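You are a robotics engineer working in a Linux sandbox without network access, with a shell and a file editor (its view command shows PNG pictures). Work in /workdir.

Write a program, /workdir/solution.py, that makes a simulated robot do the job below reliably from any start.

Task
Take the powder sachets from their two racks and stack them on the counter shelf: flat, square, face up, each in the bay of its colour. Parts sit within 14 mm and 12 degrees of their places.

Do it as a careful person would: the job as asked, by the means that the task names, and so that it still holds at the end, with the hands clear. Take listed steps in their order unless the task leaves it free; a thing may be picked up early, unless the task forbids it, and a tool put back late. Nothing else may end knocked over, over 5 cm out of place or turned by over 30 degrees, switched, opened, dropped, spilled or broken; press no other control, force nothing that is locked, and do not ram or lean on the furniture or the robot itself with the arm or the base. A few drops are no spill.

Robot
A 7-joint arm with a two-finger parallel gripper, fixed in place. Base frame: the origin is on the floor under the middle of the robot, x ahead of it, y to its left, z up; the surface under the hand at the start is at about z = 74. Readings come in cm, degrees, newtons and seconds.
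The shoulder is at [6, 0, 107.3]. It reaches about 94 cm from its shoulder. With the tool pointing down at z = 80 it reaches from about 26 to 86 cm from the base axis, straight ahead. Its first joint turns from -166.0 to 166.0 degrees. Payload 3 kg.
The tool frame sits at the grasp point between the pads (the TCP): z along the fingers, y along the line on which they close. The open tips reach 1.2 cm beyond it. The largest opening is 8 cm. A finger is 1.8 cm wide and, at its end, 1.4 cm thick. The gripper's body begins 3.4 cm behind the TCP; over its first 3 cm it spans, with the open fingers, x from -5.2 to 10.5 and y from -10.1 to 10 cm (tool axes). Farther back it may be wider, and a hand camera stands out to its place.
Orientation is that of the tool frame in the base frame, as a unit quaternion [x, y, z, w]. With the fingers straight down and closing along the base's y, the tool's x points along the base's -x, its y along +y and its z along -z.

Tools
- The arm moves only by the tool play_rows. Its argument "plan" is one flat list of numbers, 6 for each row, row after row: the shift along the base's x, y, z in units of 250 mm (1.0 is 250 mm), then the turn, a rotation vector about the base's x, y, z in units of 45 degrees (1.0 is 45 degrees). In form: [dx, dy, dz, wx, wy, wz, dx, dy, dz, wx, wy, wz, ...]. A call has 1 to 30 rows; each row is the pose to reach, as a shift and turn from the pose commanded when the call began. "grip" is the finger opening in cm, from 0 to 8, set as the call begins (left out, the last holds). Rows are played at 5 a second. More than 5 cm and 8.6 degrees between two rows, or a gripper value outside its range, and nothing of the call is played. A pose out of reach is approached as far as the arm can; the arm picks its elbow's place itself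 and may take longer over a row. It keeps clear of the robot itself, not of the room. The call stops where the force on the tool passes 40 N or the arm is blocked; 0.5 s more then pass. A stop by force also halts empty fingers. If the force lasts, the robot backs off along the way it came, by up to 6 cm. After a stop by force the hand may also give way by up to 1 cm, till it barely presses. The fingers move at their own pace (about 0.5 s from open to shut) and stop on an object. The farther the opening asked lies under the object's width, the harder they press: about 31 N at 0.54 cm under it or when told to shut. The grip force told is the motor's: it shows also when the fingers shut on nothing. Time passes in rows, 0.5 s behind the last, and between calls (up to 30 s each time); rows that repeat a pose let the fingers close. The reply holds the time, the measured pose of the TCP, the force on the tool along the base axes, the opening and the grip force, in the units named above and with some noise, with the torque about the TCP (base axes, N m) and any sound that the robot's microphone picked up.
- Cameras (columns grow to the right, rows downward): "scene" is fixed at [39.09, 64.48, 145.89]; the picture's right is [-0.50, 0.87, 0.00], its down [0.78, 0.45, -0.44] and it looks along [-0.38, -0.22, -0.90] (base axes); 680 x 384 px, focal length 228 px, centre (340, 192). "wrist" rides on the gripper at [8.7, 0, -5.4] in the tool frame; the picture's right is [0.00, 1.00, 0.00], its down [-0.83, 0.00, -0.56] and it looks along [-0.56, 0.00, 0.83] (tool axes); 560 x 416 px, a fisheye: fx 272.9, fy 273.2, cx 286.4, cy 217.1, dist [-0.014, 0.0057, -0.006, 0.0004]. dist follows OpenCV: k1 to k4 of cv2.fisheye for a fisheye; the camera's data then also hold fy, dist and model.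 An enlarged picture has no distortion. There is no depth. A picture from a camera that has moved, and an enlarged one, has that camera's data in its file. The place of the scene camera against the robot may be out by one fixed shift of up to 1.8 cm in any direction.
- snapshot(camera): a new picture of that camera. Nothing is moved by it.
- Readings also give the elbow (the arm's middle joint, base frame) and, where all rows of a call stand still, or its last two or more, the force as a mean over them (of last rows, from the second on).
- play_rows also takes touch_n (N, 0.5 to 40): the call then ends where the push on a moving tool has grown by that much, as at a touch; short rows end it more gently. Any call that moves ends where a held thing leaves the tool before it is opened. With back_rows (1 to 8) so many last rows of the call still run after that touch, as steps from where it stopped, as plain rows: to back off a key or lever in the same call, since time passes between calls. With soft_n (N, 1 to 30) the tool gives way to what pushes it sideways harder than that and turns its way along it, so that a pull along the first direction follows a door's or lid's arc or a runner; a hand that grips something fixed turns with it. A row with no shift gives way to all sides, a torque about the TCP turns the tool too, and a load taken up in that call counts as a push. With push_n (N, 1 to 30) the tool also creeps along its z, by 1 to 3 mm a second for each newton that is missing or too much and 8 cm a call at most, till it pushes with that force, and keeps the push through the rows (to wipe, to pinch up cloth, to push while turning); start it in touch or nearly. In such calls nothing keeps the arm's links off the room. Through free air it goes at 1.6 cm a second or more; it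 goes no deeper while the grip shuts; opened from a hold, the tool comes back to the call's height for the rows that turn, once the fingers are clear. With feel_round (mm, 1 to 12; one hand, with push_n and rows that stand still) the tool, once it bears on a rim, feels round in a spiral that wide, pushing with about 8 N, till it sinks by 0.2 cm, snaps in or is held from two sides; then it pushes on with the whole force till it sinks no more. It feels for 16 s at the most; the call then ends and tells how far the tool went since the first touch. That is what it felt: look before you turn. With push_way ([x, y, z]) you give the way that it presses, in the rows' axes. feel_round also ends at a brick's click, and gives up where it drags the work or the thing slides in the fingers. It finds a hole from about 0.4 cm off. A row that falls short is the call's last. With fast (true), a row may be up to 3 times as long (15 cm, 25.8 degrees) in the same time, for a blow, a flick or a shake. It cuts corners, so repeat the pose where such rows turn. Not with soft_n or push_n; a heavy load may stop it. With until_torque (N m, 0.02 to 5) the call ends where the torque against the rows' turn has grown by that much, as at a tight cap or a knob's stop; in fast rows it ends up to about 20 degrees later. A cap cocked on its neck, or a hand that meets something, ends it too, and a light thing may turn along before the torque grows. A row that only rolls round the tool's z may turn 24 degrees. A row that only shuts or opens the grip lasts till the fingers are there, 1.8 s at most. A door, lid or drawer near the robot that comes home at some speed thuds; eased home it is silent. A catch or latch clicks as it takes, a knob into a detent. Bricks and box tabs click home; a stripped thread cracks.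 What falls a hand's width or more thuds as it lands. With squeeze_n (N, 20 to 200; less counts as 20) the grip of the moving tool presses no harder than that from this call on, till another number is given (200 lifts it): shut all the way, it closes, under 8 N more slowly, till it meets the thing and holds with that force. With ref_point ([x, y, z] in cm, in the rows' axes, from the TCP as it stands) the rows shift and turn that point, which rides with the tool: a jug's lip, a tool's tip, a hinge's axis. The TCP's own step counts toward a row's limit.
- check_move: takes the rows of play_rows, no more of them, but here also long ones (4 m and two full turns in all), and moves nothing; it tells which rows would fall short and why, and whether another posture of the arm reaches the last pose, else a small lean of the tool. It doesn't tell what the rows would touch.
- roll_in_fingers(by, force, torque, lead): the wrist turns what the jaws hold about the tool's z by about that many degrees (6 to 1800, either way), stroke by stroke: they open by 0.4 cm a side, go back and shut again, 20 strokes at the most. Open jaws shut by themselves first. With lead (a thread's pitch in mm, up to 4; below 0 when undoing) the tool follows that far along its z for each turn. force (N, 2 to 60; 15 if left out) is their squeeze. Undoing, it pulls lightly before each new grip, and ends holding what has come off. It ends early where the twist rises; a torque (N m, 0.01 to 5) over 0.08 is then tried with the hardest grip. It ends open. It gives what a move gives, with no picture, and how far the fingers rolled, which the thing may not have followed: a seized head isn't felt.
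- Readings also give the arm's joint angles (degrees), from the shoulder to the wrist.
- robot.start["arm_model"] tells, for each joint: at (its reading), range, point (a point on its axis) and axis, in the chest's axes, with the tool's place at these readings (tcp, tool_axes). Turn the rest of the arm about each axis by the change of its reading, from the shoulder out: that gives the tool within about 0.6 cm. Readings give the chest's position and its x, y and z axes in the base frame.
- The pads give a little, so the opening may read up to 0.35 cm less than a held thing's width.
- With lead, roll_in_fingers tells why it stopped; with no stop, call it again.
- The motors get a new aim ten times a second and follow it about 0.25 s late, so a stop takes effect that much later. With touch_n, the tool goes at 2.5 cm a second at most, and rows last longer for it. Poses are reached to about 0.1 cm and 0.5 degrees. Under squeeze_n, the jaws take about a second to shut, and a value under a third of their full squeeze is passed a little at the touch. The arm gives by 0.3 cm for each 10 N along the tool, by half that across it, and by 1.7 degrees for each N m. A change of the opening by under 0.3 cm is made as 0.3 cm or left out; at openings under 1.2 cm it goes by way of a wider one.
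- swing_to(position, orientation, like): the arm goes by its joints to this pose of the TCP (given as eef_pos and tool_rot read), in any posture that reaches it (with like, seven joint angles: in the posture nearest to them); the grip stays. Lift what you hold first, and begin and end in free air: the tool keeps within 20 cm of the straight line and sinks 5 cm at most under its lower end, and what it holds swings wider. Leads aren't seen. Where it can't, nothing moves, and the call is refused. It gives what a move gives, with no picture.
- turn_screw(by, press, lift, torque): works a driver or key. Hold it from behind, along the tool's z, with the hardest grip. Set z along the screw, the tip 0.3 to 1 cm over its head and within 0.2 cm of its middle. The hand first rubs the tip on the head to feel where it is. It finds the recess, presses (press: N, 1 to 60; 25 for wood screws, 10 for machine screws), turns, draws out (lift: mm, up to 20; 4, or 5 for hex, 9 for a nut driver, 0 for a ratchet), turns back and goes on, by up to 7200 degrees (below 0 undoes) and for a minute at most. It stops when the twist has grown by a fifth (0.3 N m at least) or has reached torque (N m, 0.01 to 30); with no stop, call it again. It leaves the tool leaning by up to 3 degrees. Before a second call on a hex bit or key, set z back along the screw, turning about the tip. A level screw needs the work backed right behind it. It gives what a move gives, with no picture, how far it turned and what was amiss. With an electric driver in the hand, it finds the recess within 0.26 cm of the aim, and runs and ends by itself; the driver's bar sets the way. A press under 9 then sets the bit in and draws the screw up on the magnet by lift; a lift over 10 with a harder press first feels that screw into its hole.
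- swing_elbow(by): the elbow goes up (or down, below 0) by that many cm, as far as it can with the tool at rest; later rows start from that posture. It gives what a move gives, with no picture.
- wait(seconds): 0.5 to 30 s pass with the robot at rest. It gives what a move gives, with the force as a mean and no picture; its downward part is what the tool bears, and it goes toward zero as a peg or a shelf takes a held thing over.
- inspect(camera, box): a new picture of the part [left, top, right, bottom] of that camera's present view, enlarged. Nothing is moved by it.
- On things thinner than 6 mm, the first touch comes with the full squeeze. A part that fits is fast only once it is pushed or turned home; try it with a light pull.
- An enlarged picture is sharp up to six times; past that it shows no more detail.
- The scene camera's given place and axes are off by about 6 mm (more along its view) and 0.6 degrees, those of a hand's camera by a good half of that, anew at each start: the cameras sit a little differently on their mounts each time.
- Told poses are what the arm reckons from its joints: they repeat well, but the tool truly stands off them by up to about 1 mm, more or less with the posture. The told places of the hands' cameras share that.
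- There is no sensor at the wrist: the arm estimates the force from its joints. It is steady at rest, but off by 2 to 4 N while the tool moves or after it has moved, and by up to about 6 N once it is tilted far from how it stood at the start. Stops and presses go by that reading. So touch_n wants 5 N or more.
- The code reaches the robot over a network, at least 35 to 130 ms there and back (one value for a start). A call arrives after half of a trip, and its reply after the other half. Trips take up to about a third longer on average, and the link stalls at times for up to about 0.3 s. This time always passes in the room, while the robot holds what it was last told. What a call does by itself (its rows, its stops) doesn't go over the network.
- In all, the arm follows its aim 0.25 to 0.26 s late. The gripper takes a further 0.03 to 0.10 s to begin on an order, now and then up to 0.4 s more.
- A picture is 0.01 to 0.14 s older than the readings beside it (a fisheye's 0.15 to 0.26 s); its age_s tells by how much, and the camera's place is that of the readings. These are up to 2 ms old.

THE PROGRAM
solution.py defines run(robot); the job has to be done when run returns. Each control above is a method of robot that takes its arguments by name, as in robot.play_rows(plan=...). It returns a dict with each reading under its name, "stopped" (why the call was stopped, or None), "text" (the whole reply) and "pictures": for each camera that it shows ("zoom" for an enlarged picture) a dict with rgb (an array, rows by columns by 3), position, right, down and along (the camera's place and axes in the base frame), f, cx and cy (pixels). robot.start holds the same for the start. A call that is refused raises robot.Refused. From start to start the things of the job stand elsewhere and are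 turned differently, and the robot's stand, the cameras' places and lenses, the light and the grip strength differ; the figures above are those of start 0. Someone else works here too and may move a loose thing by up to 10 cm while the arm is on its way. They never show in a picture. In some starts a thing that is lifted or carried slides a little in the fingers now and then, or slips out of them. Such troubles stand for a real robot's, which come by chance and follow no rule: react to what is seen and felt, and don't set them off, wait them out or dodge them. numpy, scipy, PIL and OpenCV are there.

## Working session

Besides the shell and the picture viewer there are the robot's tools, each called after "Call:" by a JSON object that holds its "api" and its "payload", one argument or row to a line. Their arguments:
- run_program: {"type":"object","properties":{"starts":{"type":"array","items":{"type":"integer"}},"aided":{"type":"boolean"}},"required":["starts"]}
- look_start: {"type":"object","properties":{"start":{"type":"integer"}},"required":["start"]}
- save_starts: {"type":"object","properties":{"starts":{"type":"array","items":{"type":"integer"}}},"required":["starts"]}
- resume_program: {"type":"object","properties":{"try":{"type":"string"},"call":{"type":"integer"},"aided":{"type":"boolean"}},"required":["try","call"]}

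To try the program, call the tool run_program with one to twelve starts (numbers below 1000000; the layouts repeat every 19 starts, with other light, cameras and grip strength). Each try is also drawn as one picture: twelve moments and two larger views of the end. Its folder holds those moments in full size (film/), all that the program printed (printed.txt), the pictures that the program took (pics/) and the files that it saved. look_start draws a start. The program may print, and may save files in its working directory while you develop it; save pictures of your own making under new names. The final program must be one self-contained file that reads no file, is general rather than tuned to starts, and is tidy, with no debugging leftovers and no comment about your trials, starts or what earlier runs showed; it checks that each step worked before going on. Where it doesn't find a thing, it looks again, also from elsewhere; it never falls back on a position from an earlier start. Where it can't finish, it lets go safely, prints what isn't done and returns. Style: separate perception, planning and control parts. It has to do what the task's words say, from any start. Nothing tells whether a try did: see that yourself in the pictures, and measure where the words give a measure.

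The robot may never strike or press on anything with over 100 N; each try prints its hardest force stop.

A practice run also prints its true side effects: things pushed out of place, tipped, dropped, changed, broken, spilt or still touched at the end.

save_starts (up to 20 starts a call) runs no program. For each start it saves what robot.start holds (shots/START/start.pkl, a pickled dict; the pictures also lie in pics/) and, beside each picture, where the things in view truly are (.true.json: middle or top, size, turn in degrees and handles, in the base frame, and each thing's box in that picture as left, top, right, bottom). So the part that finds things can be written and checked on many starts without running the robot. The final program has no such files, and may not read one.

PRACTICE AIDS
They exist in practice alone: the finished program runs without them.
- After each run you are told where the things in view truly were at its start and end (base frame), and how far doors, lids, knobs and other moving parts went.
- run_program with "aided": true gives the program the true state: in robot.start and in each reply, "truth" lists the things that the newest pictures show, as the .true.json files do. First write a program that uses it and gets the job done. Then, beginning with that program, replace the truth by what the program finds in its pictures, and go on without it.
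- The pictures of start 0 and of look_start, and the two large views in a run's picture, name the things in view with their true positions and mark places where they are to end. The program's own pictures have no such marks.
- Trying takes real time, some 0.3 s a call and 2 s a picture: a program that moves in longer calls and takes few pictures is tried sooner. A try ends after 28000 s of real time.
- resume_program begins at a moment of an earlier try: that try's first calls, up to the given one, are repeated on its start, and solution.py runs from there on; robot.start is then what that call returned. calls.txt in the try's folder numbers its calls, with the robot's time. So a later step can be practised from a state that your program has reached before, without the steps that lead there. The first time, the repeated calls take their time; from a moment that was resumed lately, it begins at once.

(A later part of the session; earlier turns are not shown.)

```bash
cd /workdir; cat src/00_head.py src/10_shapes.py src/20_view.py
```

```text
"""Stack the powder sachets from their two racks in the bays of the counter shelf.

A sachet is wider than the gripper opens, so it is pinched by its faces at the
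top edge, stood on its lower edge beside one wall of its bay, and then tipped
over with a finger under it until it lies face up.

Parts: shapes, perception, planning, control, the job.  Units: cm, degrees, N.
"""
from dataclasses import dataclass, field, replace
from itertools import chain, product

import cv2
import numpy as np
from scipy.ndimage import map_coordinates, uniform_filter1d
from scipy.optimize import least_squares
from scipy.spatial.transform import Rotation

# =============================================================================
# Shapes
# =============================================================================

TABLE = 74.0
UP = np.array([0.0, 0.0, 1.0])
BOTH = np.array([-1.0, 1.0])
COLOURS = ("orange", "purple", "green")
SIDES = {1: "left", -1: "right"}

LENGTH, WIDTH, THICK = 15.5, 9.6, 1.4           # a sachet: x along it, y toward its name band
BAND_HALF, BAND_NEAR, BAND_FAR = 6.8, 1.8, 4.15
LAYER = 1.45                                    # what each sachet adds to a stack

SLOTS, PITCH, SLOT_WIDTH = 9, 3.5, 1.7          # a rack: x runs along its slots' row
RACK_HALF, BLOCK_HALF = 16.3, 8.15
RACK_FLOOR, RACK_TOP = 74.5, 79.5
SACHET_TOP = RACK_FLOOR + WIDTH

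BAYS, BAY_PITCH, WALL = 3, 12.0, 0.6            # the shelf: x runs from lip to back wall
BAY_DEEP, BAY_WIDE = 8.6, 5.7                   # half the inside of a bay
SHELF_FLOOR, LIP_TOP, WALL_TOP, BACK_TOP = 74.8, 76.5, 84.3, 85.0
WALL_KNEE = 1.7                                 # where the dividers' slope ends
LABEL_HALF, LABEL_LOW, LABEL_HIGH = 4.5, 81.0, 84.0

PALM, TIP = 3.4, 1.2                            # the hand's body behind, its tips beyond the TCP
FINGER_HALF, FINGER_THICK = 0.9, 1.4
PINCH = 2.0                                     # how far under a sachet's top edge the TCP takes it


def turn(axis, degrees):
    return Rotation.from_rotvec(np.radians(degrees) * np.asarray(axis, float)).as_matrix()


def wrap(degrees):
    return (degrees + 180.0) % 360.0 - 180.0


def apart(pose, other):
    """Whether two poses on the table (x, y, yaw) differ by more than the errors of seeing them."""
    return np.hypot(*(pose - other)[:2]) > 1.5 or abs(wrap(pose[2] - other[2])) > 4.0


@dataclass
class Frame:
    """A place and its axes (columns) in the base frame."""
    origin: np.ndarray
    axes: np.ndarray

    @staticmethod
    def on_table(pose):
        """The frame of a thing that stands at (x, y, yaw); heights stay absolute."""
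        return Frame(np.array([pose[0], pose[1], 0.0]), turn(UP, pose[2]))

    def to_base(self, points):
        return np.asarray(points, float) @ self.axes.T + self.origin

    def to_local(self, points):
        return (np.asarray(points, float) - self.origin) @ self.axes

    def place(self, solids):
        """Solids given in this frame, in the base frame."""
        normals = [solid[:, :3] @ self.axes.T for solid in solids]
        return [np.c_[normal, solid[:, 3] + normal @ self.origin] for normal, solid in zip(normals, solids)]

    def shifted(self, shift):
        return Frame(self.origin + shift, self.axes)

    def turn_to(self, other):
        return Rotation.from_matrix(other.axes @ self.axes.T).as_rotvec(degrees=True)

    def toward(self, other, share):
        """The frame at that share of the straight way to the other."""
        return Frame(self.origin + share * (other.origin - self.origin), turn(self.turn_to(other), share) @ self.axes)


def box(x, y, z):
    """A solid as six half-spaces (normal, offset), from its three ranges."""
    return np.array([[-1, 0, 0, -min(x)], [1, 0, 0, max(x)], [0, -1, 0, -min(y)],
                     [0, 1, 0, max(y)], [0, 0, -1, -min(z)], [0, 0, 1, max(z)]], float)


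def grid(*ranges):
    return np.stack(np.meshgrid(*ranges, indexing="ij"), -1)


def along_edges(edges, spacing):
    """Sample points on line segments, with the direction of the segment at each."""
    points, tangents = [], []
    for a, b in np.array(edges, float):
        length = np.linalg.norm(b - a)
        count = max(2, int(length / spacing))
        points.append(a + np.outer((np.arange(count) + 0.5) / count, b - a))
        tangents.append(np.tile((b - a) / length, (count, 1)))
    return np.vstack(points), np.vstack(tangents)


@dataclass
class Sachet:
    colour: str
    facing: int         # its printed face looks along (+1) or against (-1) the rack's x


UNREAD = Sachet("unread", 0)


@dataclass
class Rack:
    pose: np.ndarray    # x, y, yaw
    side: int           # left (+1) or right (-1) of the shelf
    slots: list = field(default_factory=lambda: [UNREAD] * SLOTS)
    drawn: float = 0.0  # how far the robot has drawn it in
    BRIGHT_TOPS, LEAST_OUTLINE = False, 0.4
    PERIOD = (PITCH, 0.0, 0.0)

    def __str__(self):
        return f"the {SIDES[self.side]} rack"

    def filled(self):
        return [slot for slot, sachet in enumerate(self.slots) if sachet]

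    def known(self):
        return [slot for slot in self.filled() if self.slots[slot] is not UNREAD]

    @staticmethod
    def slot_x(slot):
        return (slot - (SLOTS - 1) / 2) * PITCH

    @staticmethod
    def tints():
        """The range of its colours' distances from the table's grey."""
        return 0.25, np.inf

    def blocks(self):
        sides = [self.slot_x(k) + s * SLOT_WIDTH / 2 for k in range(SLOTS) for s in (-1, 1)]
        return np.reshape([-RACK_HALF] + sides + [RACK_HALF], (-1, 2))

    def solids(self):
        solids = [box(x, (-BLOCK_HALF, BLOCK_HALF), (TABLE, RACK_TOP)) for x in self.blocks()]
        solids.append(box((-RACK_HALF, RACK_HALF), (-BLOCK_HALF, BLOCK_HALF), (TABLE, RACK_FLOOR)))
        return solids + [self.content(slot) for slot in self.filled()]

    def content(self, slot):
        return box(self.slot_x(slot) + 0.5 * BOTH, LENGTH / 2 * BOTH, (RACK_FLOOR, SACHET_TOP))

    def patches(self, colour):
        """The solids that show that colour's hue, and how strongly."""
        wood = [(box(RACK_HALF * BOTH, BLOCK_HALF * BOTH, (TABLE, RACK_TOP)), 0.35 * (colour == "orange"))]
        return wood + [(self.content(slot), 0.5) for slot in self.filled() if self.slots[slot].colour == colour]

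    def edges(self):
        y, z = BLOCK_HALF, RACK_TOP
        sides = [((x, -y, z), (x, y, z)) for x in self.blocks().ravel()]
        ends = [((a + 0.2, s * y, z), (b - 0.2, s * y, z)) for a, b in self.blocks() for s in (-1, 1)]
        feet = [((-RACK_HALF, s * y, TABLE), (RACK_HALF, s * y, TABLE)) for s in (-1, 1)]
        return along_edges(sides + ends + ends + feet, 0.8)

    def outline(self):
        corners = list(grid((-RACK_HALF, RACK_HALF), (-BLOCK_HALF, BLOCK_HALF), (TABLE, RACK_TOP)).reshape(-1, 3))
        corners += [(self.slot_x(k), s * LENGTH / 2, SACHET_TOP) for k in self.filled() for s in (-1, 1)]
        return np.array(corners)


@dataclass
class Shelf:
    pose: np.ndarray
    colours: list = field(default_factory=list)
    counts: list = field(default_factory=lambda: [0] * BAYS)
    BRIGHT_TOPS, LEAST_OUTLINE = True, 0.15
    PERIOD = (0.0, BAY_PITCH, 0.0)

    def __str__(self):
        return "the shelf"

    @staticmethod
    def bay_y(bay):
        return (1 - bay) * BAY_PITCH

    def tints(self):
        return 0.06, np.inf if any(self.counts) else 0.3

    def level(self, bay):
        return SHELF_FLOOR + LAYER * self.counts[bay]

    def solids(self):
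        deep, wide = BAY_DEEP + WALL, 1.5 * BAY_PITCH + WALL / 2
        solids = [box((-deep, deep), (-wide, wide), (TABLE, SHELF_FLOOR)),
                  box((-deep, -BAY_DEEP), (-wide, wide), (TABLE, LIP_TOP)),
                  box((BAY_DEEP, deep), (-wide, wide), (TABLE, BACK_TOP))]
        slope = np.array([LIP_TOP - WALL_TOP, 0, WALL_KNEE + BAY_DEEP])
        slope /= np.linalg.norm(slope)
        for y in BAY_PITCH * np.arange(-1.5, 2):
            divider = box((-BAY_DEEP, BAY_DEEP), (y - WALL / 2, y + WALL / 2), (TABLE, WALL_TOP))
            solids.append(np.vstack([divider, np.append(slope, slope @ (WALL_KNEE, 0, WALL_TOP))]))
        return solids + [self.stack(bay) for bay in range(BAYS)]

    def stack(self, bay):
        return box(8.2 * BOTH, self.bay_y(bay) + 5.3 * BOTH, (TABLE, self.level(bay)))

    def patches(self, colour):
        """The solids that show that colour's hue, and how strongly."""
        bay = self.colours.index(colour)
        y = self.bay_y(bay)
        label = box((BAY_DEEP, BAY_DEEP + WALL), y + LABEL_HALF * BOTH, (LABEL_LOW, LABEL_HIGH))
        band = box(BAND_HALF * BOTH, (y + BAND_NEAR - 0.6, y + BAND_FAR - 0.6), (TABLE, self.level(bay)))
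        return [(label, 1.0)] + ([(self.stack(bay), 0.65), (band, 0.1)] if self.counts[bay] else [])

    def edges(self):
        """The rims of the walls' tops, each running with its top on the left."""
        deep, wide = BAY_DEEP + WALL, 1.5 * BAY_PITCH + WALL / 2
        edges = [((x, -s * wide, z), (x, s * wide, z)) for x, z, s in
                 ((-deep, LIP_TOP, -1), (-BAY_DEEP, LIP_TOP, 1), (BAY_DEEP, BACK_TOP, -1), (deep, BACK_TOP, 1))]
        for y in BAY_PITCH * np.arange(-1.5, 2):
            for s in (-1, 1):
                side = y - s * WALL / 2
                line = [(-BAY_DEEP, side, LIP_TOP), (WALL_KNEE, side, WALL_TOP), (BAY_DEEP, side, WALL_TOP)][::s]
                edges += [line[:2], line[1:]]
        return along_edges(edges, 0.7)

    def outline(self):
        deep, wide = BAY_DEEP + WALL, 1.5 * BAY_PITCH + WALL / 2
        profile = ((-deep, TABLE), (-deep, LIP_TOP), (WALL_KNEE, WALL_TOP), (deep, BACK_TOP), (deep, TABLE))
        return np.array([(x, y, z) for x, z in profile for y in (-wide, wide)])


@dataclass
class Beyond:
    """Room behind the shelf or outside a rack, where other things may stand."""
    pose: np.ndarray
    solid: np.ndarray

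    @staticmethod
    def all_round(shelf, racks):
        slope = np.array([-0.77, 0.0, 0.64])
        behind = np.vstack([box((0, 60), 60 * BOTH, (TABLE, 101)), np.append(slope, slope @ (14, 0, TABLE))])
        outside = [Beyond(rack.pose, box(40 * BOTH, (12 * rack.side, 60 * rack.side), (TABLE, 98))) for rack in racks]
        return [Beyond(shelf.pose, behind), *outside]

    def solids(self):
        return [self.solid]

    @staticmethod
    def patches(colour):
        return []


@dataclass
class Hold:
    """How a sachet sits in the fingers."""
    face: int               # its printed face looks along (+1) or against (-1) the tool's y
    span: float = WIDTH     # from the held edge to the far one
    depth: float = PINCH    # of the TCP under the held edge
    offset: float = 0.0     # of its middle along the tool's x


def solids_of(things):
    return [solid for thing in things for solid in Frame.on_table(thing.pose).place(thing.solids())]


def hand_solids(opening):
    """The hand as its own camera sees it, in the tool frame."""
    fingers = [box((-1.3, 1.3), (s * (opening / 2 - 0.2), s * (opening / 2 + 3.0)), (-4, TIP + 0.2)) for s in (-1, 1)]
    return fingers + [box((-3.2, 3.2), (-11, 11), (-12, -PALM + 0.3))]



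# =============================================================================
# Perception
# =============================================================================

SURE = 0.55     # the support from which a fitted pose is believed


def first_hit(eye, points, solids):
    """The share of the way from the eye to each of the points that is free of the convex solids."""
    rays = points - eye
    free = np.ones(rays.shape[:-1])
    for solid in solids:
        room = solid[:, 3] - 0.04 - solid[:, :3] @ eye
        rate = rays @ solid[:, :3].T
        rate[np.abs(rate) < 1e-9] = 1e-9
        cut = room / rate
        enter = np.where(rate < 0, cut, 0).max(-1).clip(0)
        free = np.where(enter < np.where(rate > 0, cut, 1).min(-1), np.minimum(free, enter), free)
    return free


class View:
    """A picture of the hand camera.  `mount` is the camera's error: turn (rad) and shift."""

    def __init__(self, picture, tool, hand, mount):
        self.rgb = np.asarray(picture["rgb"], np.float32)
        self.log = np.log(cv2.GaussianBlur(self.rgb, (0, 0), 0.8) + 12.0)
        self.focal = np.array([picture["f"], picture.get("fy", picture["f"])])
        self.centre = np.array([picture["cx"], picture["cy"]])
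        self.dist = picture["dist"]
        self.told = Frame(np.array(picture["position"], float),
                          np.array([picture["right"], picture["down"], picture["along"]], float).T)
        self.tool, self.hand = tool, hand
        chroma = -np.diff(self.log, axis=-1)
        plain = chroma[(np.abs(chroma - (0.06, 0.15)) < 0.25).all(-1) & (self.rgb.min(-1) > 40)]
        self.grey = np.percentile(plain, 25, axis=0) if len(plain) > 1000 else np.array([0.05, 0.1])
        self.remount(mount)

    def remount(self, mount):
        self.camera = Frame(self.told.to_base(mount[3:]), self.told.axes @ Rotation.from_rotvec(mount[:3]).as_matrix())

    def project(self, points):
        local = self.camera.to_local(points)
        radius = np.hypot(local[..., 0], local[..., 1]) + 1e-9
        angle = np.arctan2(radius, local[..., 2])
        bent = angle * np.polyval([*self.dist[::-1], 1.0], np.minimum(angle, 1.3) ** 2)
        return self.centre + self.focal * local[..., :2] * (bent / radius)[..., None]

    def sees(self, points, things=()):
        """Which points are inside the picture and not behind the hand or one of the things."""
        pixels = self.project(points)
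        seen = (pixels > 3).all(-1) & (pixels < np.array(self.rgb.shape[1::-1]) - 4).all(-1)
        seen &= np.linalg.norm((pixels - self.centre) / self.focal, axis=-1) < 1.0
        seen[seen] = first_hit(self.camera.origin, points[seen], self.tool.place(self.hand) + solids_of(things)) == 1
        return seen

    @staticmethod
    def read(image, pixels):
        where = [pixels[..., 1], pixels[..., 0]]
        return np.stack([map_coordinates(image[..., c], where, order=1, mode="nearest") for c in range(3)], -1)

    def colours(self, points):
        """Brightness (a logarithm) and chroma (red to green, green to blue, against grey) at the points."""
        log = self.read(self.log, self.project(points))
        return log.max(-1), -np.diff(log, axis=-1) - self.grey


class EdgeMatch:
    """The edge strength across each visible edge point of a thing, at its assumed pose."""
    STEP = 0.5

    def __init__(self, view, thing, others, reach):
        frame = Frame.on_table(thing.pose)
        local, tangents = thing.edges()
        seen = view.sees(frame.to_base(local), [thing, *others])
        self.view, self.local = view, local[seen]
        points = frame.to_base(self.local)
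        self.pixels = view.project(points)
        along = view.project(frame.to_base(self.local + 0.05 * tangents[seen])) - self.pixels
        along /= np.linalg.norm(along, axis=1, keepdims=True) + 1e-9
        self.normals = along[:, ::-1] * (1, -1)
        self.slopes = np.stack([(self.offsets(thing.pose + step) / 0.02) for step in 0.02 * np.eye(3)], -1)
        span = np.abs(self.slopes) @ reach
        self.half = int((min(span.max(initial=0), 60) + 6) / self.STEP)
        across = self.STEP * np.arange(-self.half, self.half + 1)
        line = self.pixels[:, None] + across[:, None] * self.normals[:, None]
        colour = np.mean([view.read(view.log, line + k * along[:, None]) for k in (-2, 0, 2)], 0)
        gradient = np.gradient(colour, self.STEP, axis=1)
        self.strength = np.linalg.norm(gradient, axis=-1)
        if thing.BRIGHT_TOPS:
            self.strength *= gradient.sum(-1) > -0.3 * self.strength

    def offsets(self, pose):
        """How far the edges move in the picture, across themselves, if the thing is at `pose`."""
        moved = self.view.project(Frame.on_table(pose).to_base(self.local))
        return ((moved - self.pixels) * self.normals).sum(-1)

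    def best_shift(self, reach):
        """The change of pose, within reach, that lays the most edges onto edges of the picture."""
        capped = self.strength / (self.strength + 0.06)
        sharp = capped - uniform_filter1d(capped, 17, axis=1)
        shifts = grid(*[np.arange(-r, r + 1e-6, s) for r, s in zip(reach, (0.15, 0.15, 0.6))]).reshape(-1, 3)
        score = np.zeros(len(shifts))
        for profile, slope in zip(sharp, self.slopes):
            index = np.rint(shifts @ slope / self.STEP).astype(int) + self.half
            score += profile[np.clip(index, 0, 2 * self.half)]
        return shifts[score.argmax()]

    def lock(self, window):
        """Take for each point the strongest edge within `window` pixels."""
        width = int(window / self.STEP)
        part = self.strength[:, self.half - width:self.half + width + 1]
        best = part.argmax(1)
        inner = np.clip(best, 1, 2 * width - 1)
        left, peak, right = (part[np.arange(len(part)), inner + k] for k in (-1, 0, 1))
        fine = 0.5 * (right - left) / np.maximum(2 * peak - left - right, 1e-6)
        self.found = (inner - width + np.clip(fine, -1, 1)) * self.STEP
        self.weight = (best == inner) * (peak > 0.02) * peak / (peak + 0.05)
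        return self

    def misfit(self, pose):
        return self.weight * (self.offsets(pose) - self.found)

    def support(self, pose):
        """The share of the edge points that have an edge of the picture right under them."""
        hits = (self.weight > 0) & (np.abs(self.offsets(pose) - self.found) < 1.0)
        return hits.sum() / max(len(hits), 80)


def fit_edges(view, thing, others):
    """Move the thing's pose onto its edges in the picture; gives the support for the new pose."""
    reach = (1.5, 1.5, 4.2)
    thing.pose = thing.pose + EdgeMatch(view, thing, others, reach).best_shift(reach)
    for window in (3.0, 2.5):
        match, prior = EdgeMatch(view, thing, others, np.zeros(3)).lock(window), thing.pose
        thing.pose = least_squares(lambda pose: np.append(match.misfit(pose), pose - prior), prior,
                                   loss="cauchy", f_scale=0.4, diff_step=1e-6).x
    return match.support(thing.pose)


def calibrate(views, shelf):
    """Find the hand camera's mounting error, and the shelf's pose, from views all round it."""
    spread = np.array([0.006] * 3 + [0.3] * 3)
    guess = np.append(np.zeros(6), shelf.pose)

    def misfit(values):
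        for view in views:
            view.remount(values[:6])
        return np.concatenate([match.misfit(values[6:]) for match in matches] + [values[:6] / spread])

    for reach, window in ((1.5, 5.5), (0.9, 5.5), (0.6, 4.0), (0, 4.0), (0, 2.5), (0, 2.5)):
        matches = []
        for view in views:
            shelf.pose = guess[6:]
            if reach:
                within = reach * np.array([1.0, 1.0, 2.0])
                shelf.pose = shelf.pose + EdgeMatch(view, shelf, (), within).best_shift(within)
            matches.append(EdgeMatch(view, shelf, (), np.zeros(3)).lock(window))
        guess = least_squares(misfit, guess, loss="soft_l1", f_scale=0.4, x_scale=np.append(spread, (1, 1, 3))).x
        misfit(guess)
    shelf.pose = guess[6:]
    return guess[:6], min(match.support(shelf.pose) for match in matches)


def silhouette(view, thing):
    """The thing's outline, cast from the camera onto the level of the racks' tops."""
    rays = Frame.on_table(thing.pose).to_base(thing.outline()) - view.camera.origin
    cast = view.camera.origin + rays * (RACK_TOP - view.camera.origin[2]) / rays[:, 2:]
    return cv2.convexHull(cast[:, :2].astype(np.float32))[:, 0]


def outline_matches(view, thing, others, radius, yaws):
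    """Poses near the thing's at which its outline encloses tint and is ringed by grey, best first."""
    cell, span = 0.5, 30.0
    steps = np.arange(-radius - span, radius + span + cell / 2, cell)
    points = grid(thing.pose[0] + steps, thing.pose[1] + steps, [RACK_TOP])[:, :, 0]
    tint = np.linalg.norm(view.colours(points)[1], axis=-1)
    least, most = thing.tints()
    evidence = np.clip(np.minimum(2 * (tint / least - 1), 4 * (1 - tint / most)), -1, 1) * view.sees(points)
    evidence = np.ascontiguousarray(evidence.T, np.float32)
    for other in others:
        cv2.fillConvexPoly(evidence, np.int32(np.rint((silhouette(view, other) - points[0, 0, :2]) / cell)), 0.0)
    found = []
    for yaw in yaws:
        inside = np.zeros((int(2 * span / cell) + 1,) * 2, np.float32)
        outline = silhouette(view, replace(thing, pose=np.append(thing.pose[:2], yaw)))
        cv2.fillConvexPoly(inside, np.int32(np.rint((outline - thing.pose[:2] + span) / cell)), 1.0)
        ring = cv2.dilate(inside, np.ones((7, 7))) - inside
        score = cv2.matchTemplate(evidence, inside / inside.sum() - 0.5 * ring / ring.sum(), cv2.TM_CCORR)
        for _ in range(3):
            _, best, _, where = cv2.minMaxLoc(score)
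            found.append((best, np.append(thing.pose[:2] + np.array(where) * cell - radius, yaw)))
            cv2.circle(score, where, int(12 / cell), -9.0, -1)
    return sorted(found, key=lambda match: -match[0])


def best_fit(view, thing, others, poses):
    """Fit the thing's edges from each of the poses; gives the support and pose of the fit whose outline matches too."""
    found = [(0.0, 0.0, thing.pose)]
    for pose in poses:
        guess = replace(thing, pose=pose)
        support = fit_edges(view, guess, others)
        outline = outline_matches(view, guess, others, 0.0, guess.pose[2:])[0][0]
        if outline > thing.LEAST_OUTLINE:
            found.append((support + outline, support, guess.pose))
    return max(found, key=lambda match: match[0])[1:]


def search(view, thing, others, radius, swing):
    """Look for the thing within `radius` and `swing` of its pose; gives the support and the pose found."""
    seeds, poses = [], []
    for score, pose in outline_matches(view, thing, others, radius, thing.pose[2] + np.arange(-swing, swing + 1, 5.0)):
        if score > 0.3 and all(np.hypot(*(pose - old)[:2]) > 8 or abs(pose[2] - old[2]) > 20 for old in seeds):
            seeds.append(pose)
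    for pose in seeds[:4]:
        for near in (6.0, 2.0):
            yaws = pose[2] + near * np.arange(-2, 2.1, 0.4)
            pose = outline_matches(view, replace(thing, pose=pose), others, near, yaws)[0][1]
        poses += [pose + k * turn(UP, pose[2]) @ thing.PERIOD for k in (-1, 0, 1)]
    return best_fit(view, thing, others, poses)


def track(view, thing, others):
    """The pose of a thing that was seen before, or None if the view doesn't show it plainly."""
    outlined = outline_matches(view, thing, others, 11.0, thing.pose[2:])[0][1]
    support, pose = best_fit(view, thing, others, [thing.pose, outlined])
    if support < SURE or apart(pose, thing.pose):
        support, pose = search(view, thing, others, 13.0, 35.0)
    return pose if support > SURE else None
```

```bash
cd /workdir; cat src/30_read.py src/35_stray.py src/50_control.py
```

```text
HUES = np.array([(0.693, 0.721), (0.668, -0.744), (-0.164, 0.986)])     # of COLOURS, as directions of chroma


def colour_votes(view, points):
    """For each colour, the share of the points that clearly have its hue."""
    chroma = view.colours(points.reshape(-1, 3))[1]
    along = chroma @ HUES.T
    clear = along.max(1) > 0.35
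    return np.bincount(along.argmax(1)[clear], minlength=len(COLOURS)) / max(len(chroma), 1)


def lettering(view, points, seen):
    """The contrast along rows of points 1 mm apart: high on the name band, low on a sachet's back."""
    brightness = view.read(view.log, view.project(points)).mean(-1)
    detail = brightness - uniform_filter1d(brightness, 21, axis=-1)
    return np.sqrt(np.mean(detail[seen] ** 2))


def read_bays(view, shelf):
    """The colour of each bay's label, or None unless all three are plain to see."""
    colours = []
    for bay in range(BAYS):
        label = grid([BAY_DEEP], shelf.bay_y(bay) + np.linspace(-0.8, 0.8, 15) * LABEL_HALF,
                     np.linspace(LABEL_LOW + 0.6, LABEL_HIGH - 0.6, 4))
        votes = colour_votes(view, Frame.on_table(shelf.pose).to_base(label))
        colours.append(COLOURS[votes.argmax()] if votes.max() > 0.6 else None)
    return colours if set(colours) == set(COLOURS) else None


def read_slot(view, rack, slot):
    """Votes for the colour of the sachet in the slot, and a vote (-1 to 1) for its facing."""
    frame, x = Frame.on_table(rack.pose), rack.slot_x(slot)
    aside = frame.to_local(view.camera.origin)[0] - x
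    top = grid([x], np.arange(-7.4, 7.5, 0.2), SACHET_TOP - np.arange(0, 0.35, 0.1))
    ends = grid([x], np.outer([-1, 1], np.arange(6.6, 7.6, 0.15)).ravel(), SACHET_TOP - np.arange(0.2, 2, 0.15))
    seams = frame.to_base(np.vstack([top.reshape(-1, 3), ends.reshape(-1, 3)]))
    votes = colour_votes(view, seams[view.sees(seams)])
    band = grid([x + 0.52 * np.sign(aside)], np.arange(-4.5, 4.5, 0.1), SACHET_TOP - np.arange(1.3, 2.8, 0.15))
    band = frame.to_base(band[0].swapaxes(0, 1))
    seen = view.sees(band, [rack])
    if abs(aside) < 5 or seen.mean() < 0.8:
        return votes, 0.0
    return votes, np.sign(aside) * np.clip((lettering(view, band, seen) - 0.085) / 0.03, -1, 1)


def read_slots(view, rack):
    return [read_slot(view, rack, slot) for slot in range(SLOTS)]


def judge_slots(readings):
    """What each slot holds, by the votes of several views; UNREAD where they don't make it plain."""
    sachets = []
    for slot in zip(*readings):
        votes, facing = (np.sum(column, 0) for column in zip(*slot))
        plain = abs(facing) > 0.8 and np.diff(np.sort(votes))[-1] > 0.65
        sachets.append(Sachet(COLOURS[votes.argmax()], int(np.sign(facing))) if plain else UNREAD)
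    return sachets


def slot_filled(view, rack, slot):
    """Whether a slot, seen from above, shows the print and folds of a sachet rather than bare wood."""
    frame = Frame.on_table(rack.pose)
    side = np.sign(frame.to_local(view.camera.origin)[1])
    strip = grid(rack.slot_x(slot) + np.arange(-0.7, 0.71, 0.1), side * np.arange(-2.5, 6.5, 0.1), [SACHET_TOP - 2])
    log = view.read(view.log, view.project(frame.to_base(strip[:, :, 0])))
    detail = np.sqrt(np.mean((log - uniform_filter1d(log, 31, axis=1)) ** 2, axis=(1, 2)))
    return detail.max() + np.sqrt(np.diff(log, axis=-1).var(1).sum(-1)).max() > 0.23


def pinched_right(view, colour):
    """Whether the fingers are on a seam of that colour, with the rack's side where it should be from there."""
    seam = view.tool.to_base(grid(np.arange(3.5, 7, 0.05), np.arange(-0.25, 0.26, 0.05), [-PINCH]))
    side = grid(BLOCK_HALF + np.array([-1.0, 1.0]), [-2, -1.75, -1.5, 1.5, 1.75, 2], [view.tool.origin[2] - RACK_TOP])
    wood, counter = np.linalg.norm(view.colours(view.tool.to_base(side[:, :, 0]))[1], axis=-1).mean(1)
    return colour_votes(view, seam)[COLOURS.index(colour)] > 0.08 and wood > counter + 0.1


def match_band(views, shelf, bay, level):
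    """How well, and at which pose in the bay, the colourless name band of a sachet lying on `level` fits."""
    cell, slack = 0.1, 30
    xs, ys = (cell * np.arange(-half - slack, half + slack + 1) for half in np.rint([LENGTH, WIDTH] / np.array(2 * cell)))
    x, y = np.meshgrid(np.abs(xs[slack:-slack]), ys[slack:-slack], indexing="ij")
    band = (x < BAND_HALF) & (y > BAND_NEAR) & (y < BAND_FAR)
    ring = (x < BAND_HALF + 0.6) & (y > BAND_NEAR - 0.5) & (y < BAND_FAR + 0.4) & ~band
    weight = np.where(x > BAND_HALF - 0.6, 3.0, 1.0)
    pattern = weight * ring / weight[ring].sum() - weight * band / weight[band].sum()
    points = grid(xs, ys, [level + 0.75 * THICK])[:, :, 0]
    hue, found = HUES[COLOURS.index(shelf.colours[bay])], []
    for yaw in np.add.outer((0, 180), np.arange(-15, 15.1, 1.5)).ravel():
        in_bay = Frame.on_table(shelf.pose).to_base(Frame.on_table((0, shelf.bay_y(bay), yaw)).to_base(points))
        tint = np.mean([np.clip(4 * view.colours(in_bay)[1] @ hue - 0.8, 0, 1) for view in views], 0)
        score = cv2.matchTemplate(np.float32(tint), np.float32(pattern), cv2.TM_CCORR)
        shift = cell * (np.array(np.unravel_index(score.argmax(), score.shape)) - slack)
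        found.append((score.max(), np.append(turn(UP, yaw)[:2, :2] @ shift, wrap(2 * yaw) / 2)))
    return max(found, key=lambda match: match[0])


def read_top(view, shelf, bay):
    """The pose in its bay of the top sachet, or None unless it has the bay's colour and lies flat and face up."""
    level = shelf.level(bay) - LAYER
    score, pose = match_band([view], shelf, bay, level)
    raised = match_band([view], shelf, bay, level + 2 * LAYER)[0]
    return pose if score > max(0.55, raised) else None


def stack_grown(views, shelf, bay):
    """Whether one more sachet than counted lies face up in a bay, by the parallax between opposite views."""
    counted, grown = (match_band(views, shelf, bay, shelf.level(bay) - k * LAYER)[0] for k in (1.4, 0.4))
    return grown > max(0.55, counted)


def floor_bare(view, shelf, bay):
    floor = grid(np.arange(-7, 7.1, 0.5), shelf.bay_y(bay) + np.arange(-4.5, 4.6, 0.5), [SHELF_FLOOR])
    return colour_votes(view, Frame.on_table(shelf.pose).to_base(floor)).sum() < 0.04


class Relief:
    """The heights at which the rays from an eye to the table's points first meet one of the things."""
    CELL, SPAN = 0.3, 48.0

    def __init__(self, eye, things):
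        self.eye, self.corner = eye, eye[:2] - self.SPAN
        steps = np.arange(0, 2 * self.SPAN, self.CELL)
        self.table = grid(self.corner[0] + steps, self.corner[1] + steps, [TABLE])[:, :, 0]
        self.height = self.hit_height(solids_of(things))

    @staticmethod
    def from_above(spot, things):
        return Relief(np.append(spot[:2], 1e4), things)

    def hit_height(self, solids):
        return self.eye[2] + first_hit(self.eye, self.table, solids) * (TABLE - self.eye[2])

    def cells(self, points):
        rays = points - self.eye
        cast = self.eye[:2] + rays[..., :2] * (TABLE - self.eye[2]) / rays[..., 2:]
        index = np.clip(np.rint((cast - self.corner) / self.CELL).astype(int), 0, len(self.table) - 1)
        return index[..., 0], index[..., 1]

    def clearance(self, points):
        return points[..., 2] - self.height[self.cells(points)]


class HueMap(Relief):
    """How strongly a view shows a colour's hue, and how far that is from what the known things would show."""

    def __init__(self, view, things, colour):
        super().__init__(view.camera.origin, things)
        along = view.colours(self.table)[1] @ HUES.T
        shown = np.clip(along.max(-1), 0, 1) * (along.argmax(-1) == COLOURS.index(colour))
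        expected = np.zeros_like(shown)
        for thing in things:
            for solid, hue in thing.patches(colour):
                expected[self.hit_height(Frame.on_table(thing.pose).place([solid])) > np.maximum(self.height - 0.2, TABLE)] = hue
        self.shown, self.surprise = (cv2.GaussianBlur(image, (0, 0), 1.3) for image in (shown, (shown - expected) ** 2 - shown ** 2))
        self.height[~view.sees(self.table)] = np.inf
        self.height[[0, -1]] = self.height[:, [0, -1]] = np.inf

    def gain(self, points, hues):
        """How much better the view is explained if the points have these hues."""
        cells = self.cells(points)
        return (self.surprise[cells] + hues * (2 * self.shown[cells] - hues)) * (points[..., 2] > self.height[cells] - 0.3)


def sachet_print():
    """Points all over a sachet, and the strength of its hue there on its face and on its back."""
    points = grid(np.linspace(-1, 1, 33)[1::2] * LENGTH / 2, np.linspace(-1, 1, 21)[1::2] * WIDTH / 2, [0.0]).reshape(-1, 3)
    x, y, _ = points.T

    def within(half_x, low_y, high_y):
        return np.clip(half_x - np.abs(x) + 0.5, 0, 1) * np.clip(np.minimum(y - low_y, high_y - y) + 0.5, 0, 1)

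    face = 0.8 - 0.2 * within(BAND_HALF, -3.8, BAND_NEAR) - 0.8 * within(BAND_HALF, BAND_NEAR, BAND_FAR)
    return points, face, 0.8 - 0.52 * within(6.3, -3.2, 3.2)


def explained(maps, relief, centres, axes):
    """How much of the views' colour a sachet explains in each of these poses; less if it floats or is inside something."""
    local, face, back = sachet_print()
    points = centres[:, None] + local @ axes.swapaxes(1, 2)
    clearance = relief.clearance(points)
    score = 0.3 * clearance.clip(-1, 0).mean(1) - 0.05 * (clearance.min(1) - 1.5).clip(0)
    for hue_map in maps:
        rays = hue_map.eye - centres
        facing = (rays * axes[:, :, 2]).sum(1) / rays[:, 2]
        area = (np.abs(facing) + 0.05) * ((hue_map.eye[2] - TABLE) / rays[:, 2]) ** 2
        surface = points + (0.25 * THICK * np.sign(facing)[:, None] * axes[:, :, 2])[:, None]
        score += area * hue_map.gain(surface, np.where(facing[:, None] > 0, face, back)).mean(1) / len(maps)
    return score


def fit_stray(maps, relief):
    """The score and frame (z out of its face) of the sachet that best explains the maps, by a random search."""
    x, y, _ = relief.eye
    spots = grid(x + np.arange(-30, 31), y + np.arange(-30, 31), np.arange(TABLE + 0.7, 92)).reshape(-1, 3)
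    gains = [np.mean([hue_map.gain(spots, hue) for hue_map in maps], 0) for hue in (0.28, 0.7)]
    chance = np.max(gains, 0).clip(1e-3) ** 2 * (relief.clearance(spots) < WIDTH)
    random = np.random.default_rng(0)
    centres = random.choice(spots, 4096, p=chance / chance.sum()) + random.normal(0, 1.5, (4096, 3))
    turns = Rotation.random(4096, random)
    flips = Rotation.from_rotvec(np.pi * np.vstack([np.eye(3), np.zeros((12, 3))]))
    scores = explained(maps, relief, centres, turns.as_matrix())
    for step, kept in zip(np.geomspace(2.0, 0.12, 36), np.geomspace(300, 2, 36).astype(int)):
        parents = np.argsort(-scores)[:kept].repeat(1500 // kept)
        noise = step * random.normal(size=(len(parents), 6)) * random.random((len(parents), 1))
        centres = centres[parents] + noise[:, :3]
        turns = Rotation.from_rotvec(noise[:, 3:] / 5) * turns[parents] * flips[random.integers(15, size=len(parents))]
        scores = explained(maps, relief, centres, turns.as_matrix()).reshape(kept, -1)
        scores = np.where(scores == scores.max(1, keepdims=True), scores, -9).ravel()
    best = scores.argmax()
    return scores[best], Frame(centres[best], turns[best].as_matrix())
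# =============================================================================
# Control
# =============================================================================

class Setback(Exception):
    """A step did not work."""


class Lost(Exception):
    """A sachet is nowhere to be seen."""


class Arm:
    """Moves of the tool to frames in the base, and pictures of its camera."""

    def __init__(self, robot):
        self.robot, self.state = robot, robot.start
        self.kinematics = Kinematics(robot.start)
        self.mount = np.zeros(6)
        self.settled = False    # whether a picture, which is a little old, would show the tool where it is

    @property
    def tool(self):
        return Frame(np.array(self.state["eef_pos"], float), Rotation.from_quat(self.state["tool_rot"]).as_matrix())

    @property
    def gap(self):
        return self.state["finger_gap"]

    def holds(self):
        return 0.15 < self.gap < 1.25 * THICK and self.state["grip_force"] > 8

    def swing(self, goal):
        """Rise into free air and go to the goal; False if there is no way or the move was stopped."""
        posture = self.kinematics.posture(goal)
        if posture is None or not self.rise(HOVER - 1):
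            return False
        try:
            self.state = self.robot.swing_to(position=goal.origin.tolist(), like=posture.tolist(),
                                             orientation=Rotation.from_matrix(goal.axes).as_quat().tolist())
        except self.robot.Refused:
            return False
        self.settled = False
        return not self.state["stopped"]

    def move(self, *goals, step=3.0, spin=None, rest=0, **options):
        """Go straight through the goals at `step` cm and `spin` degrees a row, then rest; False if it fell short."""
        path, spin = [self.tool], spin or min(8.0, 4 * step)
        for goal in goals:
            last = path[-1]
            count = int(max(np.linalg.norm(goal.origin - last.origin) / step, np.linalg.norm(last.turn_to(goal)) / spin)) + 1
            path += [last.toward(goal, (k + 1) / count) for k in range(count)]
        path += [path[-1]] * rest
        for first in range(0, len(path) - 1, 30):
            begin = path[first]
            rows = [np.append((frame.origin - begin.origin) / 25, begin.turn_to(frame) / 45)
                    for frame in path[first + 1:first + 31]]
            try:
                self.state = self.robot.play_rows(plan=np.concatenate(rows).tolist(), **options)
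            except self.robot.Refused:
                return False
            self.settled = rest > 0 and not self.state["stopped"]
            if self.state["stopped"]:
                return False
        return np.linalg.norm(self.tool.origin - path[-1].origin) < 0.5

    def carry(self, goal):
        """Go straight to the goal, turning the way that the wrist's range allows."""
        posture = self.kinematics.posture(goal)
        if posture is None:
            return False
        midway = self.kinematics.forward((posture + self.state["joint angles"]) / 2)[0]
        halfway = self.tool.toward(goal, 0.5)
        if halfway.axes[:, 0] @ midway.axes[:, 0] < 0:
            halfway = Frame(halfway.origin, turn(UP, 180) @ halfway.axes)
        return self.move(halfway, goal, step=5.0, spin=16.0, rest=1, fast=True)

    def rise(self, height, step=3.0):
        return self.tool.origin[2] > height - 0.3 or self.move(at_height(self.tool, height), step=step)

    def grip(self, opening):
        self.move(rest=4, grip=opening)

    def look(self):
        if not self.settled:
            self.move(rest=1)
        picture = self.robot.snapshot(camera="wrist")["pictures"]["wrist"]
        return View(picture, self.tool, hand_solids(self.gap), self.mount)

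    def views_from(self, places):
        """A view from each of the places that the arm gets to, or from as near as it reaches."""
        for place in places:
            if self.swing(self.kinematics.within_reach(place)):
                yield self.look()
```

```bash
cd /workdir; cat src/40_plan.py
```

```text
# =============================================================================
# Planning
# =============================================================================

REACH = 78.5                    # from the shoulder's axis, with the fingers down and the elbow still bent
HOVER, SWING, PARK = 96.0, 99.5, 108.0          # heights of the tool: on straight ways, on swings, at the end
CARRY = HOVER + PINCH - WIDTH                   # of a carried sachet's lower edge
SNUG_OPENING, PICK_OPENING, LAY_OPENING = 1.7, 2.3, 4.2
LEAN = 16.0                     # of a sachet as it is stood in its bay, to keep the fingers off the right divider
LOWEST = 83.6                   # of the leaning tool, to keep the palm off the left divider
FOOT, HEEL = 1.15, 0.85         # from the divider to the middle of its lower edge: as stood, and once let go
APPROACHES = ((0, 4.0), (0, 2.6), (15, 5.0), (30, 8.0), (42, 8.0), (54, 8.0))   # to a stray: out of its plane, and opening


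def heading(degrees):
    return turn(UP, degrees)[:, 0]


def downward(point, yaw, tilt=0.0):
    """The tool at a point with its fingers down; its camera is on the side opposite to `yaw`."""
    return Frame(np.array(point, float), turn(UP, yaw) @ turn((0, 1, 0), tilt) @ np.diag([-1.0, 1.0, -1.0]))


def at_height(tool, height):
    return tool.shifted(UP * (height - tool.origin[2]))


def upright(tool):
    """The tool turned the shortest way till its fingers point down."""
    axis = np.cross(tool.axes[:, 2], -UP)
    return Frame(tool.origin, turn(axis / (np.linalg.norm(axis) + 1e-9), np.degrees(np.arccos(-tool.axes[2, 2]))) @ tool.axes)


class Kinematics:
    """The arm's model, to choose postures with the elbow up."""

    def __init__(self, start):
        model = start["arm_model"]
        self.rest = np.array(model["at"], float)
        self.low, self.high = np.array(model["range"], float).T + [[6.0], [-6.0]]
        self.points = np.array(model["point"], float) + start["chest position"]
        self.axes = np.array(model["axis"], float)
        self.axes /= np.linalg.norm(self.axes, axis=1, keepdims=True)
        self.tool = Frame(np.array(model["tcp"], float) + start["chest position"], np.array(model["tool_axes"]).T)
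        self.shoulder = self.points[1] * (1, 1, 0)

    def forward(self, joints):
        """The tool's frame and the Jacobian (lengths in units of 30 cm) at these joint angles."""
        turns = Rotation.from_rotvec(self.axes * np.radians(joints - self.rest)[:, None]).as_matrix()
        link, points, axes = Frame(np.zeros(3), np.eye(3)), [], []
        for point, axis, rotation in zip(self.points, self.axes, turns):
            points.append(link.to_base(point))
            axes.append(link.axes @ axis)
            link = Frame(link.to_base(point - rotation @ point), link.axes @ rotation)
        tool = Frame(link.to_base(self.tool.origin), link.axes @ self.tool.axes)
        return tool, np.vstack([np.cross(axes, tool.origin - points).T / 30, np.transpose(axes)])

    def posture(self, goal):
        """Joint angles that put the tool at the goal, or None."""
        away = goal.origin - self.shoulder
        bearing = np.degrees(np.arctan2(away[1], away[0]))
        yaw = np.degrees(np.arctan2(-goal.axes[0, 1], goal.axes[1, 1]))
        middle = (self.low[6] + self.high[6]) / 2
        natural = np.array([bearing, 20, 0, 110, 0, 50, middle + wrap(bearing - yaw - middle)])
        joints = np.clip(natural, self.low, self.high)
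        for step in range(50):
            tool, jacobian = self.forward(joints)
            error = np.append((goal.origin - tool.origin) / 30, Rotation.from_matrix(goal.axes @ tool.axes.T).as_rotvec())
            free = np.ones(7, bool)
            for _ in range(2):
                part = jacobian * free
                inverse = part.T @ np.linalg.inv(part @ part.T + 1e-3 * np.eye(6))
                change = np.degrees(inverse @ error)
                if step < 20:
                    change += 0.3 * (np.eye(7) - inverse @ part) @ ((natural - joints) * free)
                free &= ~((joints <= self.low) & (change < 0) | (joints >= self.high) & (change > 0))
            joints = np.clip(joints + change * min(1, 20 / (np.abs(change).max() + 1e-9)), self.low, self.high)
        return joints if np.linalg.norm(error) < 0.005 else None

    def within_reach(self, tool):
        """The tool's frame, drawn in toward the shoulder as far as needed."""
        away = (tool.origin - self.shoulder) * (1, 1, 0)
        return tool.shifted(away * min(0, REACH / np.linalg.norm(away) - 1))

    def overreach(self, rack, slot):
        """How far the rack has to slide along its row toward the robot for the slot to be in reach."""
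        along, across, _ = Frame.on_table(rack.pose).to_local(self.shoulder)
        return rack.slot_x(slot) - along - np.sqrt(max(REACH ** 2 - across ** 2, 0))


def shelf_views(shelf):
    """Places from which to see the shelf: from its front first, then from its other sides."""
    frame, yaw = Frame.on_table(shelf.pose), shelf.pose[2]
    return [downward(frame.to_base((-3, 0, 104)), yaw, 8), downward(frame.to_base((0, 4, 102)), yaw - 90),
            downward(frame.to_base((0, -4, 102)), yaw + 90), downward(frame.to_base((0, 0, 97)), yaw + 180)]


def rack_views(shelf, side):
    """Places from which to see what stands beside the shelf."""
    frame, yaw = Frame.on_table(shelf.pose), shelf.pose[2]
    return [downward(frame.to_base((x, side * y, z)), yaw + 90 * side)
            for x, y, z in ((0, 28, 101), (-6, 24, 104), (4, 32, 104))]


def over_slot(rack, slot, height):
    """The tool over a slot, ready to pinch, with its camera on the side of the shelf."""
    return downward(Frame.on_table(rack.pose).to_base((rack.slot_x(slot), 0, height)), rack.pose[2] + 90 * rack.side)


def over_bay(shelf, bay, height, yaw=0.0):
    return downward(Frame.on_table(shelf.pose).to_base((0, shelf.bay_y(bay), height)), shelf.pose[2] + yaw)


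def views_round(shelf, spot):
    """Places from which to see a spot on or near the shelf from all sides."""
    return [at_height(downward(spot - 4 * heading(yaw), yaw), 103) for yaw in shelf.pose[2] + np.array([-90, 0, 90, 180])]


class Laying:
    """Places of the tool that stand a sachet by a wall of its bay and let it sink over, face up.

    Held by a long edge it stands by the right divider, else by the back wall; `bay` has its y the way it sinks.
    """

    def __init__(self, shelf, bay, hold):
        yaw, self.wall, self.foot = (0, BAY_WIDE, FOOT) if hold.span == WIDTH else (90, BAY_DEEP, 2 * FOOT)
        above = over_bay(shelf, bay, 0, yaw + (180 if hold.face > 0 else 0))
        self.hold, self.upright, self.level = hold, above.axes, shelf.level(bay)
        self.bay = Frame(above.to_base((-hold.offset, 0, 0)), turn(UP, shelf.pose[2] + yaw))

    def standing(self, lift=0.0):
        """The tool with the leaning sachet's lower edge `lift` above the stack; the higher, the wider of the wall."""
        sin, cos, reach = np.sin(np.radians(LEAN)), np.cos(np.radians(LEAN)), self.hold.span - self.hold.depth
        y = self.foot - self.wall + reach * sin + np.clip(0.2 * (lift - 0.5), 0, 0.6)
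        z = max(self.level + THICK / 2 * sin + reach * cos + lift, LOWEST)
        return Frame(self.bay.to_base((0, y, z)), turn(self.bay.axes[:, 0], -LEAN) @ self.upright)

    def entry(self):
        return at_height(self.standing(WIDTH), CARRY + self.hold.span - self.hold.depth)

    def propping(self, slope, opening):
        """The upright tool as one finger bears the sachet's top edge, as low as the palm may go."""
        span = self.hold.span - THICK
        pad = HEEL - self.wall + span * np.cos(np.radians(slope)) + THICK / 2
        tip = max(self.level + span * np.sin(np.radians(slope)), BACK_TOP + 0.4 - PALM - TIP)
        return Frame(self.bay.to_base((0, pad - opening / 2, tip + TIP)), self.upright)

    def released(self):
        """The tool once its finger has left the sachet."""
        return self.propping(30, LAY_OPENING).shifted(0.5 * (self.bay.axes[:, 1] + UP))


def needs_nudge(pose):
    """Whether a sachet at this pose in its bay is askew, or too far toward the front, where no wall holds it."""
    return pose[0] < -0.75 or abs(pose[2]) > 7


def plan_nudge(shelf, bay, pose):
    """The tool before the front edge of a bay's top sachet, and where it has pushed that edge home."""
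    tip = max(shelf.level(bay) - LAYER + 0.3, LIP_TOP + 0.3)
    home = Frame.on_table(shelf.pose).to_base((-LENGTH / 2 - FINGER_HALF, shelf.bay_y(bay), tip + TIP))
    return [downward(home - way * heading(shelf.pose[2]), shelf.pose[2]) for way in (2.5 - min(pose[0], 0), 0.0)]


def in_shelf(shelf, stray):
    """A stray's place in the shelf's frame, its turn from lying square (-90 to 90) and its slope."""
    along = Frame.on_table(shelf.pose).axes.T @ stray.axes[:, 0]
    return (Frame.on_table(shelf.pose).to_local(stray.origin), wrap(2 * np.degrees(np.arctan2(along[1], along[0]))) / 2,
            np.degrees(np.arccos(abs(stray.axes[2, 2]))))


def on_its_stack(shelf, bay, stray):
    """Whether a stray lies face up on the bay's stack, a nudge at most from its place."""
    (x, y, z), yaw, slope = in_shelf(shelf, stray)
    placed = abs(x) < 2.8 and abs(y - shelf.bay_y(bay)) < 2.5 and abs(z - shelf.level(bay)) < 2.3
    return placed and abs(yaw) < 14 and slope < 12 and stray.axes[2, 2] > 0


def hand_points(opening):
    """Points on the sides of the hand that can meet something, in the tool frame."""
    fingers = grid(FINGER_HALF * np.arange(-1, 1.1, 0.5), BOTH, np.arange(0, 1.1, 0.25), np.arange(-PALM, TIP + 0.1, 0.46))
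    x, side, share, z = fingers.reshape(-1, 4).T
    parts = [np.c_[x, side * (opening / 2 + share * (FINGER_THICK + 0.16 * (TIP - z))), z],
             grid(np.linspace(-3.3, 3.3, 15), np.linspace(-10.1, 10.1, 43), (-PALM, -5, -7, -9)),
             grid(np.linspace(-5.2, 10.5, 33), np.linspace(-3.5, 3.5, 15), (-PALM, -6.5)),
             grid(np.linspace(-6, 6, 9), np.linspace(-6, 6, 9), (-12, -18, -24, -30))]
    return np.vstack([part.reshape(-1, 3) for part in parts])


@dataclass
class Pinch:
    """A way to take up a stray: the tool passes an edge between its fingers and raises it till it lies in line."""
    hold: Hold
    opening: float
    path: list
    cost: float


def pinches(stray):
    """Ways to take a stray by one of its edges, whether there is room for them or not."""
    normal = stray.axes[:, 2] * np.sign(stray.axes[2, 2])
    for (axis, span, edge), sign in product(((0, LENGTH, WIDTH), (1, WIDTH, LENGTH)), BOTH):
        out = sign * stray.axes[:, axis]
        along = np.cross(out, normal)
        for (rise, opening), depth, side in product(APPROACHES, (PINCH, 1.0, 0.2), BOTH):
            inward, upper = -turn(along, rise) @ out, turn(along, rise) @ normal
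            if inward[2] > -0.6 or upper[2] < -0.1:
                continue
            axes = np.c_[np.cross(side * upper, inward), side * upper, inward]
            for offset in np.linspace(-1, 1, 9) * (edge / 2 - 1.5):
                hinge = stray.origin - offset * axes[:, 0] - span / 2 * out
                path = [Frame(hinge + span * turn(along, angle) @ out + depth * inward
                              + min(opening / 2 - 1.2, span * np.radians(rise - angle)) * upper, axes)
                        for angle in np.linspace(0, rise, 5)]
                cost = rise / 15 + abs(offset) / 2 + 1.5 * (PINCH - depth) + 4 * (1 + inward[2]) + 4 / opening
                yield Pinch(Hold(np.sign(stray.axes[:, 2] @ normal) * side, span, depth, offset), opening,
                            [path[0].shifted(-6 * inward), *path], cost)


def plan_pinch(stray, relief, kinematics):
    """The surest way to take up a stray for which the hand has room and the arm has a posture, or None."""
    for pinch in sorted(pinches(stray), key=lambda pinch: pinch.cost):
        points, (before, first, *_, last) = hand_points(pinch.opening), pinch.path
        places = [first, last, before.toward(first, 0.75), before.toward(first, 0.5), before]
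        if all(relief.clearance(place.to_base(points)).min() > 0.2 for place in places):
            if all(kinematics.posture(place) is not None for place in (before, first, last)):
                return pinch
    return None


def plan_raising(shelf, yaw, lead, y, wall, level, span):
    """Places of the tool that swing a lying sachet upright against a wall, by a fingertip `lead` ahead on its edge.

    The edge holds by friction, so the way cuts into the wall a little more the further it goes.
    """
    path = []
    for angle in np.radians(np.arange(0, 91, 7.5)):
        x = wall + 0.3 + 0.4 * angle - span * np.cos(angle) - THICK / 2 * np.sin(angle)
        z = level + (span - 0.25) * np.sin(angle) + THICK / 2 * np.cos(angle)
        path.append(downward(Frame.on_table(shelf.pose).to_base((x - lead, y, z + TIP)), shelf.pose[2] + yaw))
    return path


def plan_from_counter(shelf, stray):
    """The opening and the way that square a sachet on the counter against the shelf's lip and raise it there."""
    (x, y, _), yaw, _ = in_shelf(shelf, stray)
    span, edge, yaw = (WIDTH, LENGTH, yaw - 90 * np.sign(yaw)) if abs(yaw) > 35 else (LENGTH, WIDTH, yaw)
    frame, wall, path = Frame.on_table(shelf.pose), -BAY_DEEP - WALL, []

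    def pushing(middle, angle):
        tool = middle - (span / 2 + FINGER_HALF) * heading(angle)
        return downward(frame.to_base(tool + (TABLE + THICK / 2 + TIP) * UP), shelf.pose[2] + angle)

    def touching(angle):
        return wall - span / 2 * np.cos(np.radians(angle)) - edge / 2 * abs(np.sin(np.radians(angle)))

    path.append(pushing(np.array([x, y, 0]) - 1.2 * heading(yaw), yaw))
    y += max(touching(yaw) - x, 0) * np.tan(np.radians(yaw))
    path += [pushing(np.array([touching(angle), y, 0]), angle) for angle in np.linspace(yaw, 0, 5)]
    return 4.5, path + plan_raising(shelf, 0, FINGER_HALF, y, wall, TABLE, span)


def plan_from_bay(shelf, bay, stray):
    """The opening and the way that raise a sachet in a bay against the back wall, with one finger behind the lip."""
    (x, y, z), _, _ = in_shelf(shelf, stray)
    lead, level = PICK_OPENING / 2 + FINGER_THICK, shelf.level(bay)
    path = plan_raising(shelf, 90, lead, y, BAY_DEEP, level, LENGTH)
    front = x - LENGTH / 2
    if level + THICK > LIP_TOP or front < -BAY_DEEP - 0.3:
        tip = max(level + THICK / 2, LIP_TOP + 0.4)
        begin = [downward(Frame.on_table(shelf.pose).to_base((at - lead, y, tip + TIP)), shelf.pose[2] + 90)
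                 for at in (front - 1.2, BAY_DEEP - LENGTH)]
        return PICK_OPENING, begin + [place for place in path if place.origin[2] > tip + TIP - 0.1]
    return PICK_OPENING, [path[0].shifted(-0.35 * heading(shelf.pose[2])), *path]


def plan_drag(shelf, stray):
    """The tool on top of a sachet that lies sunk behind the lip, and the shift that drags it to the back wall."""
    (x, y, _), _, _ = in_shelf(shelf, stray)
    tool = downward(Frame.on_table(shelf.pose).to_base((-6.8, y, SHELF_FLOOR + THICK + TIP)), shelf.pose[2], -20)
    return tool, (BAY_DEEP - LENGTH / 2 - x + 0.5) * heading(shelf.pose[2])
```

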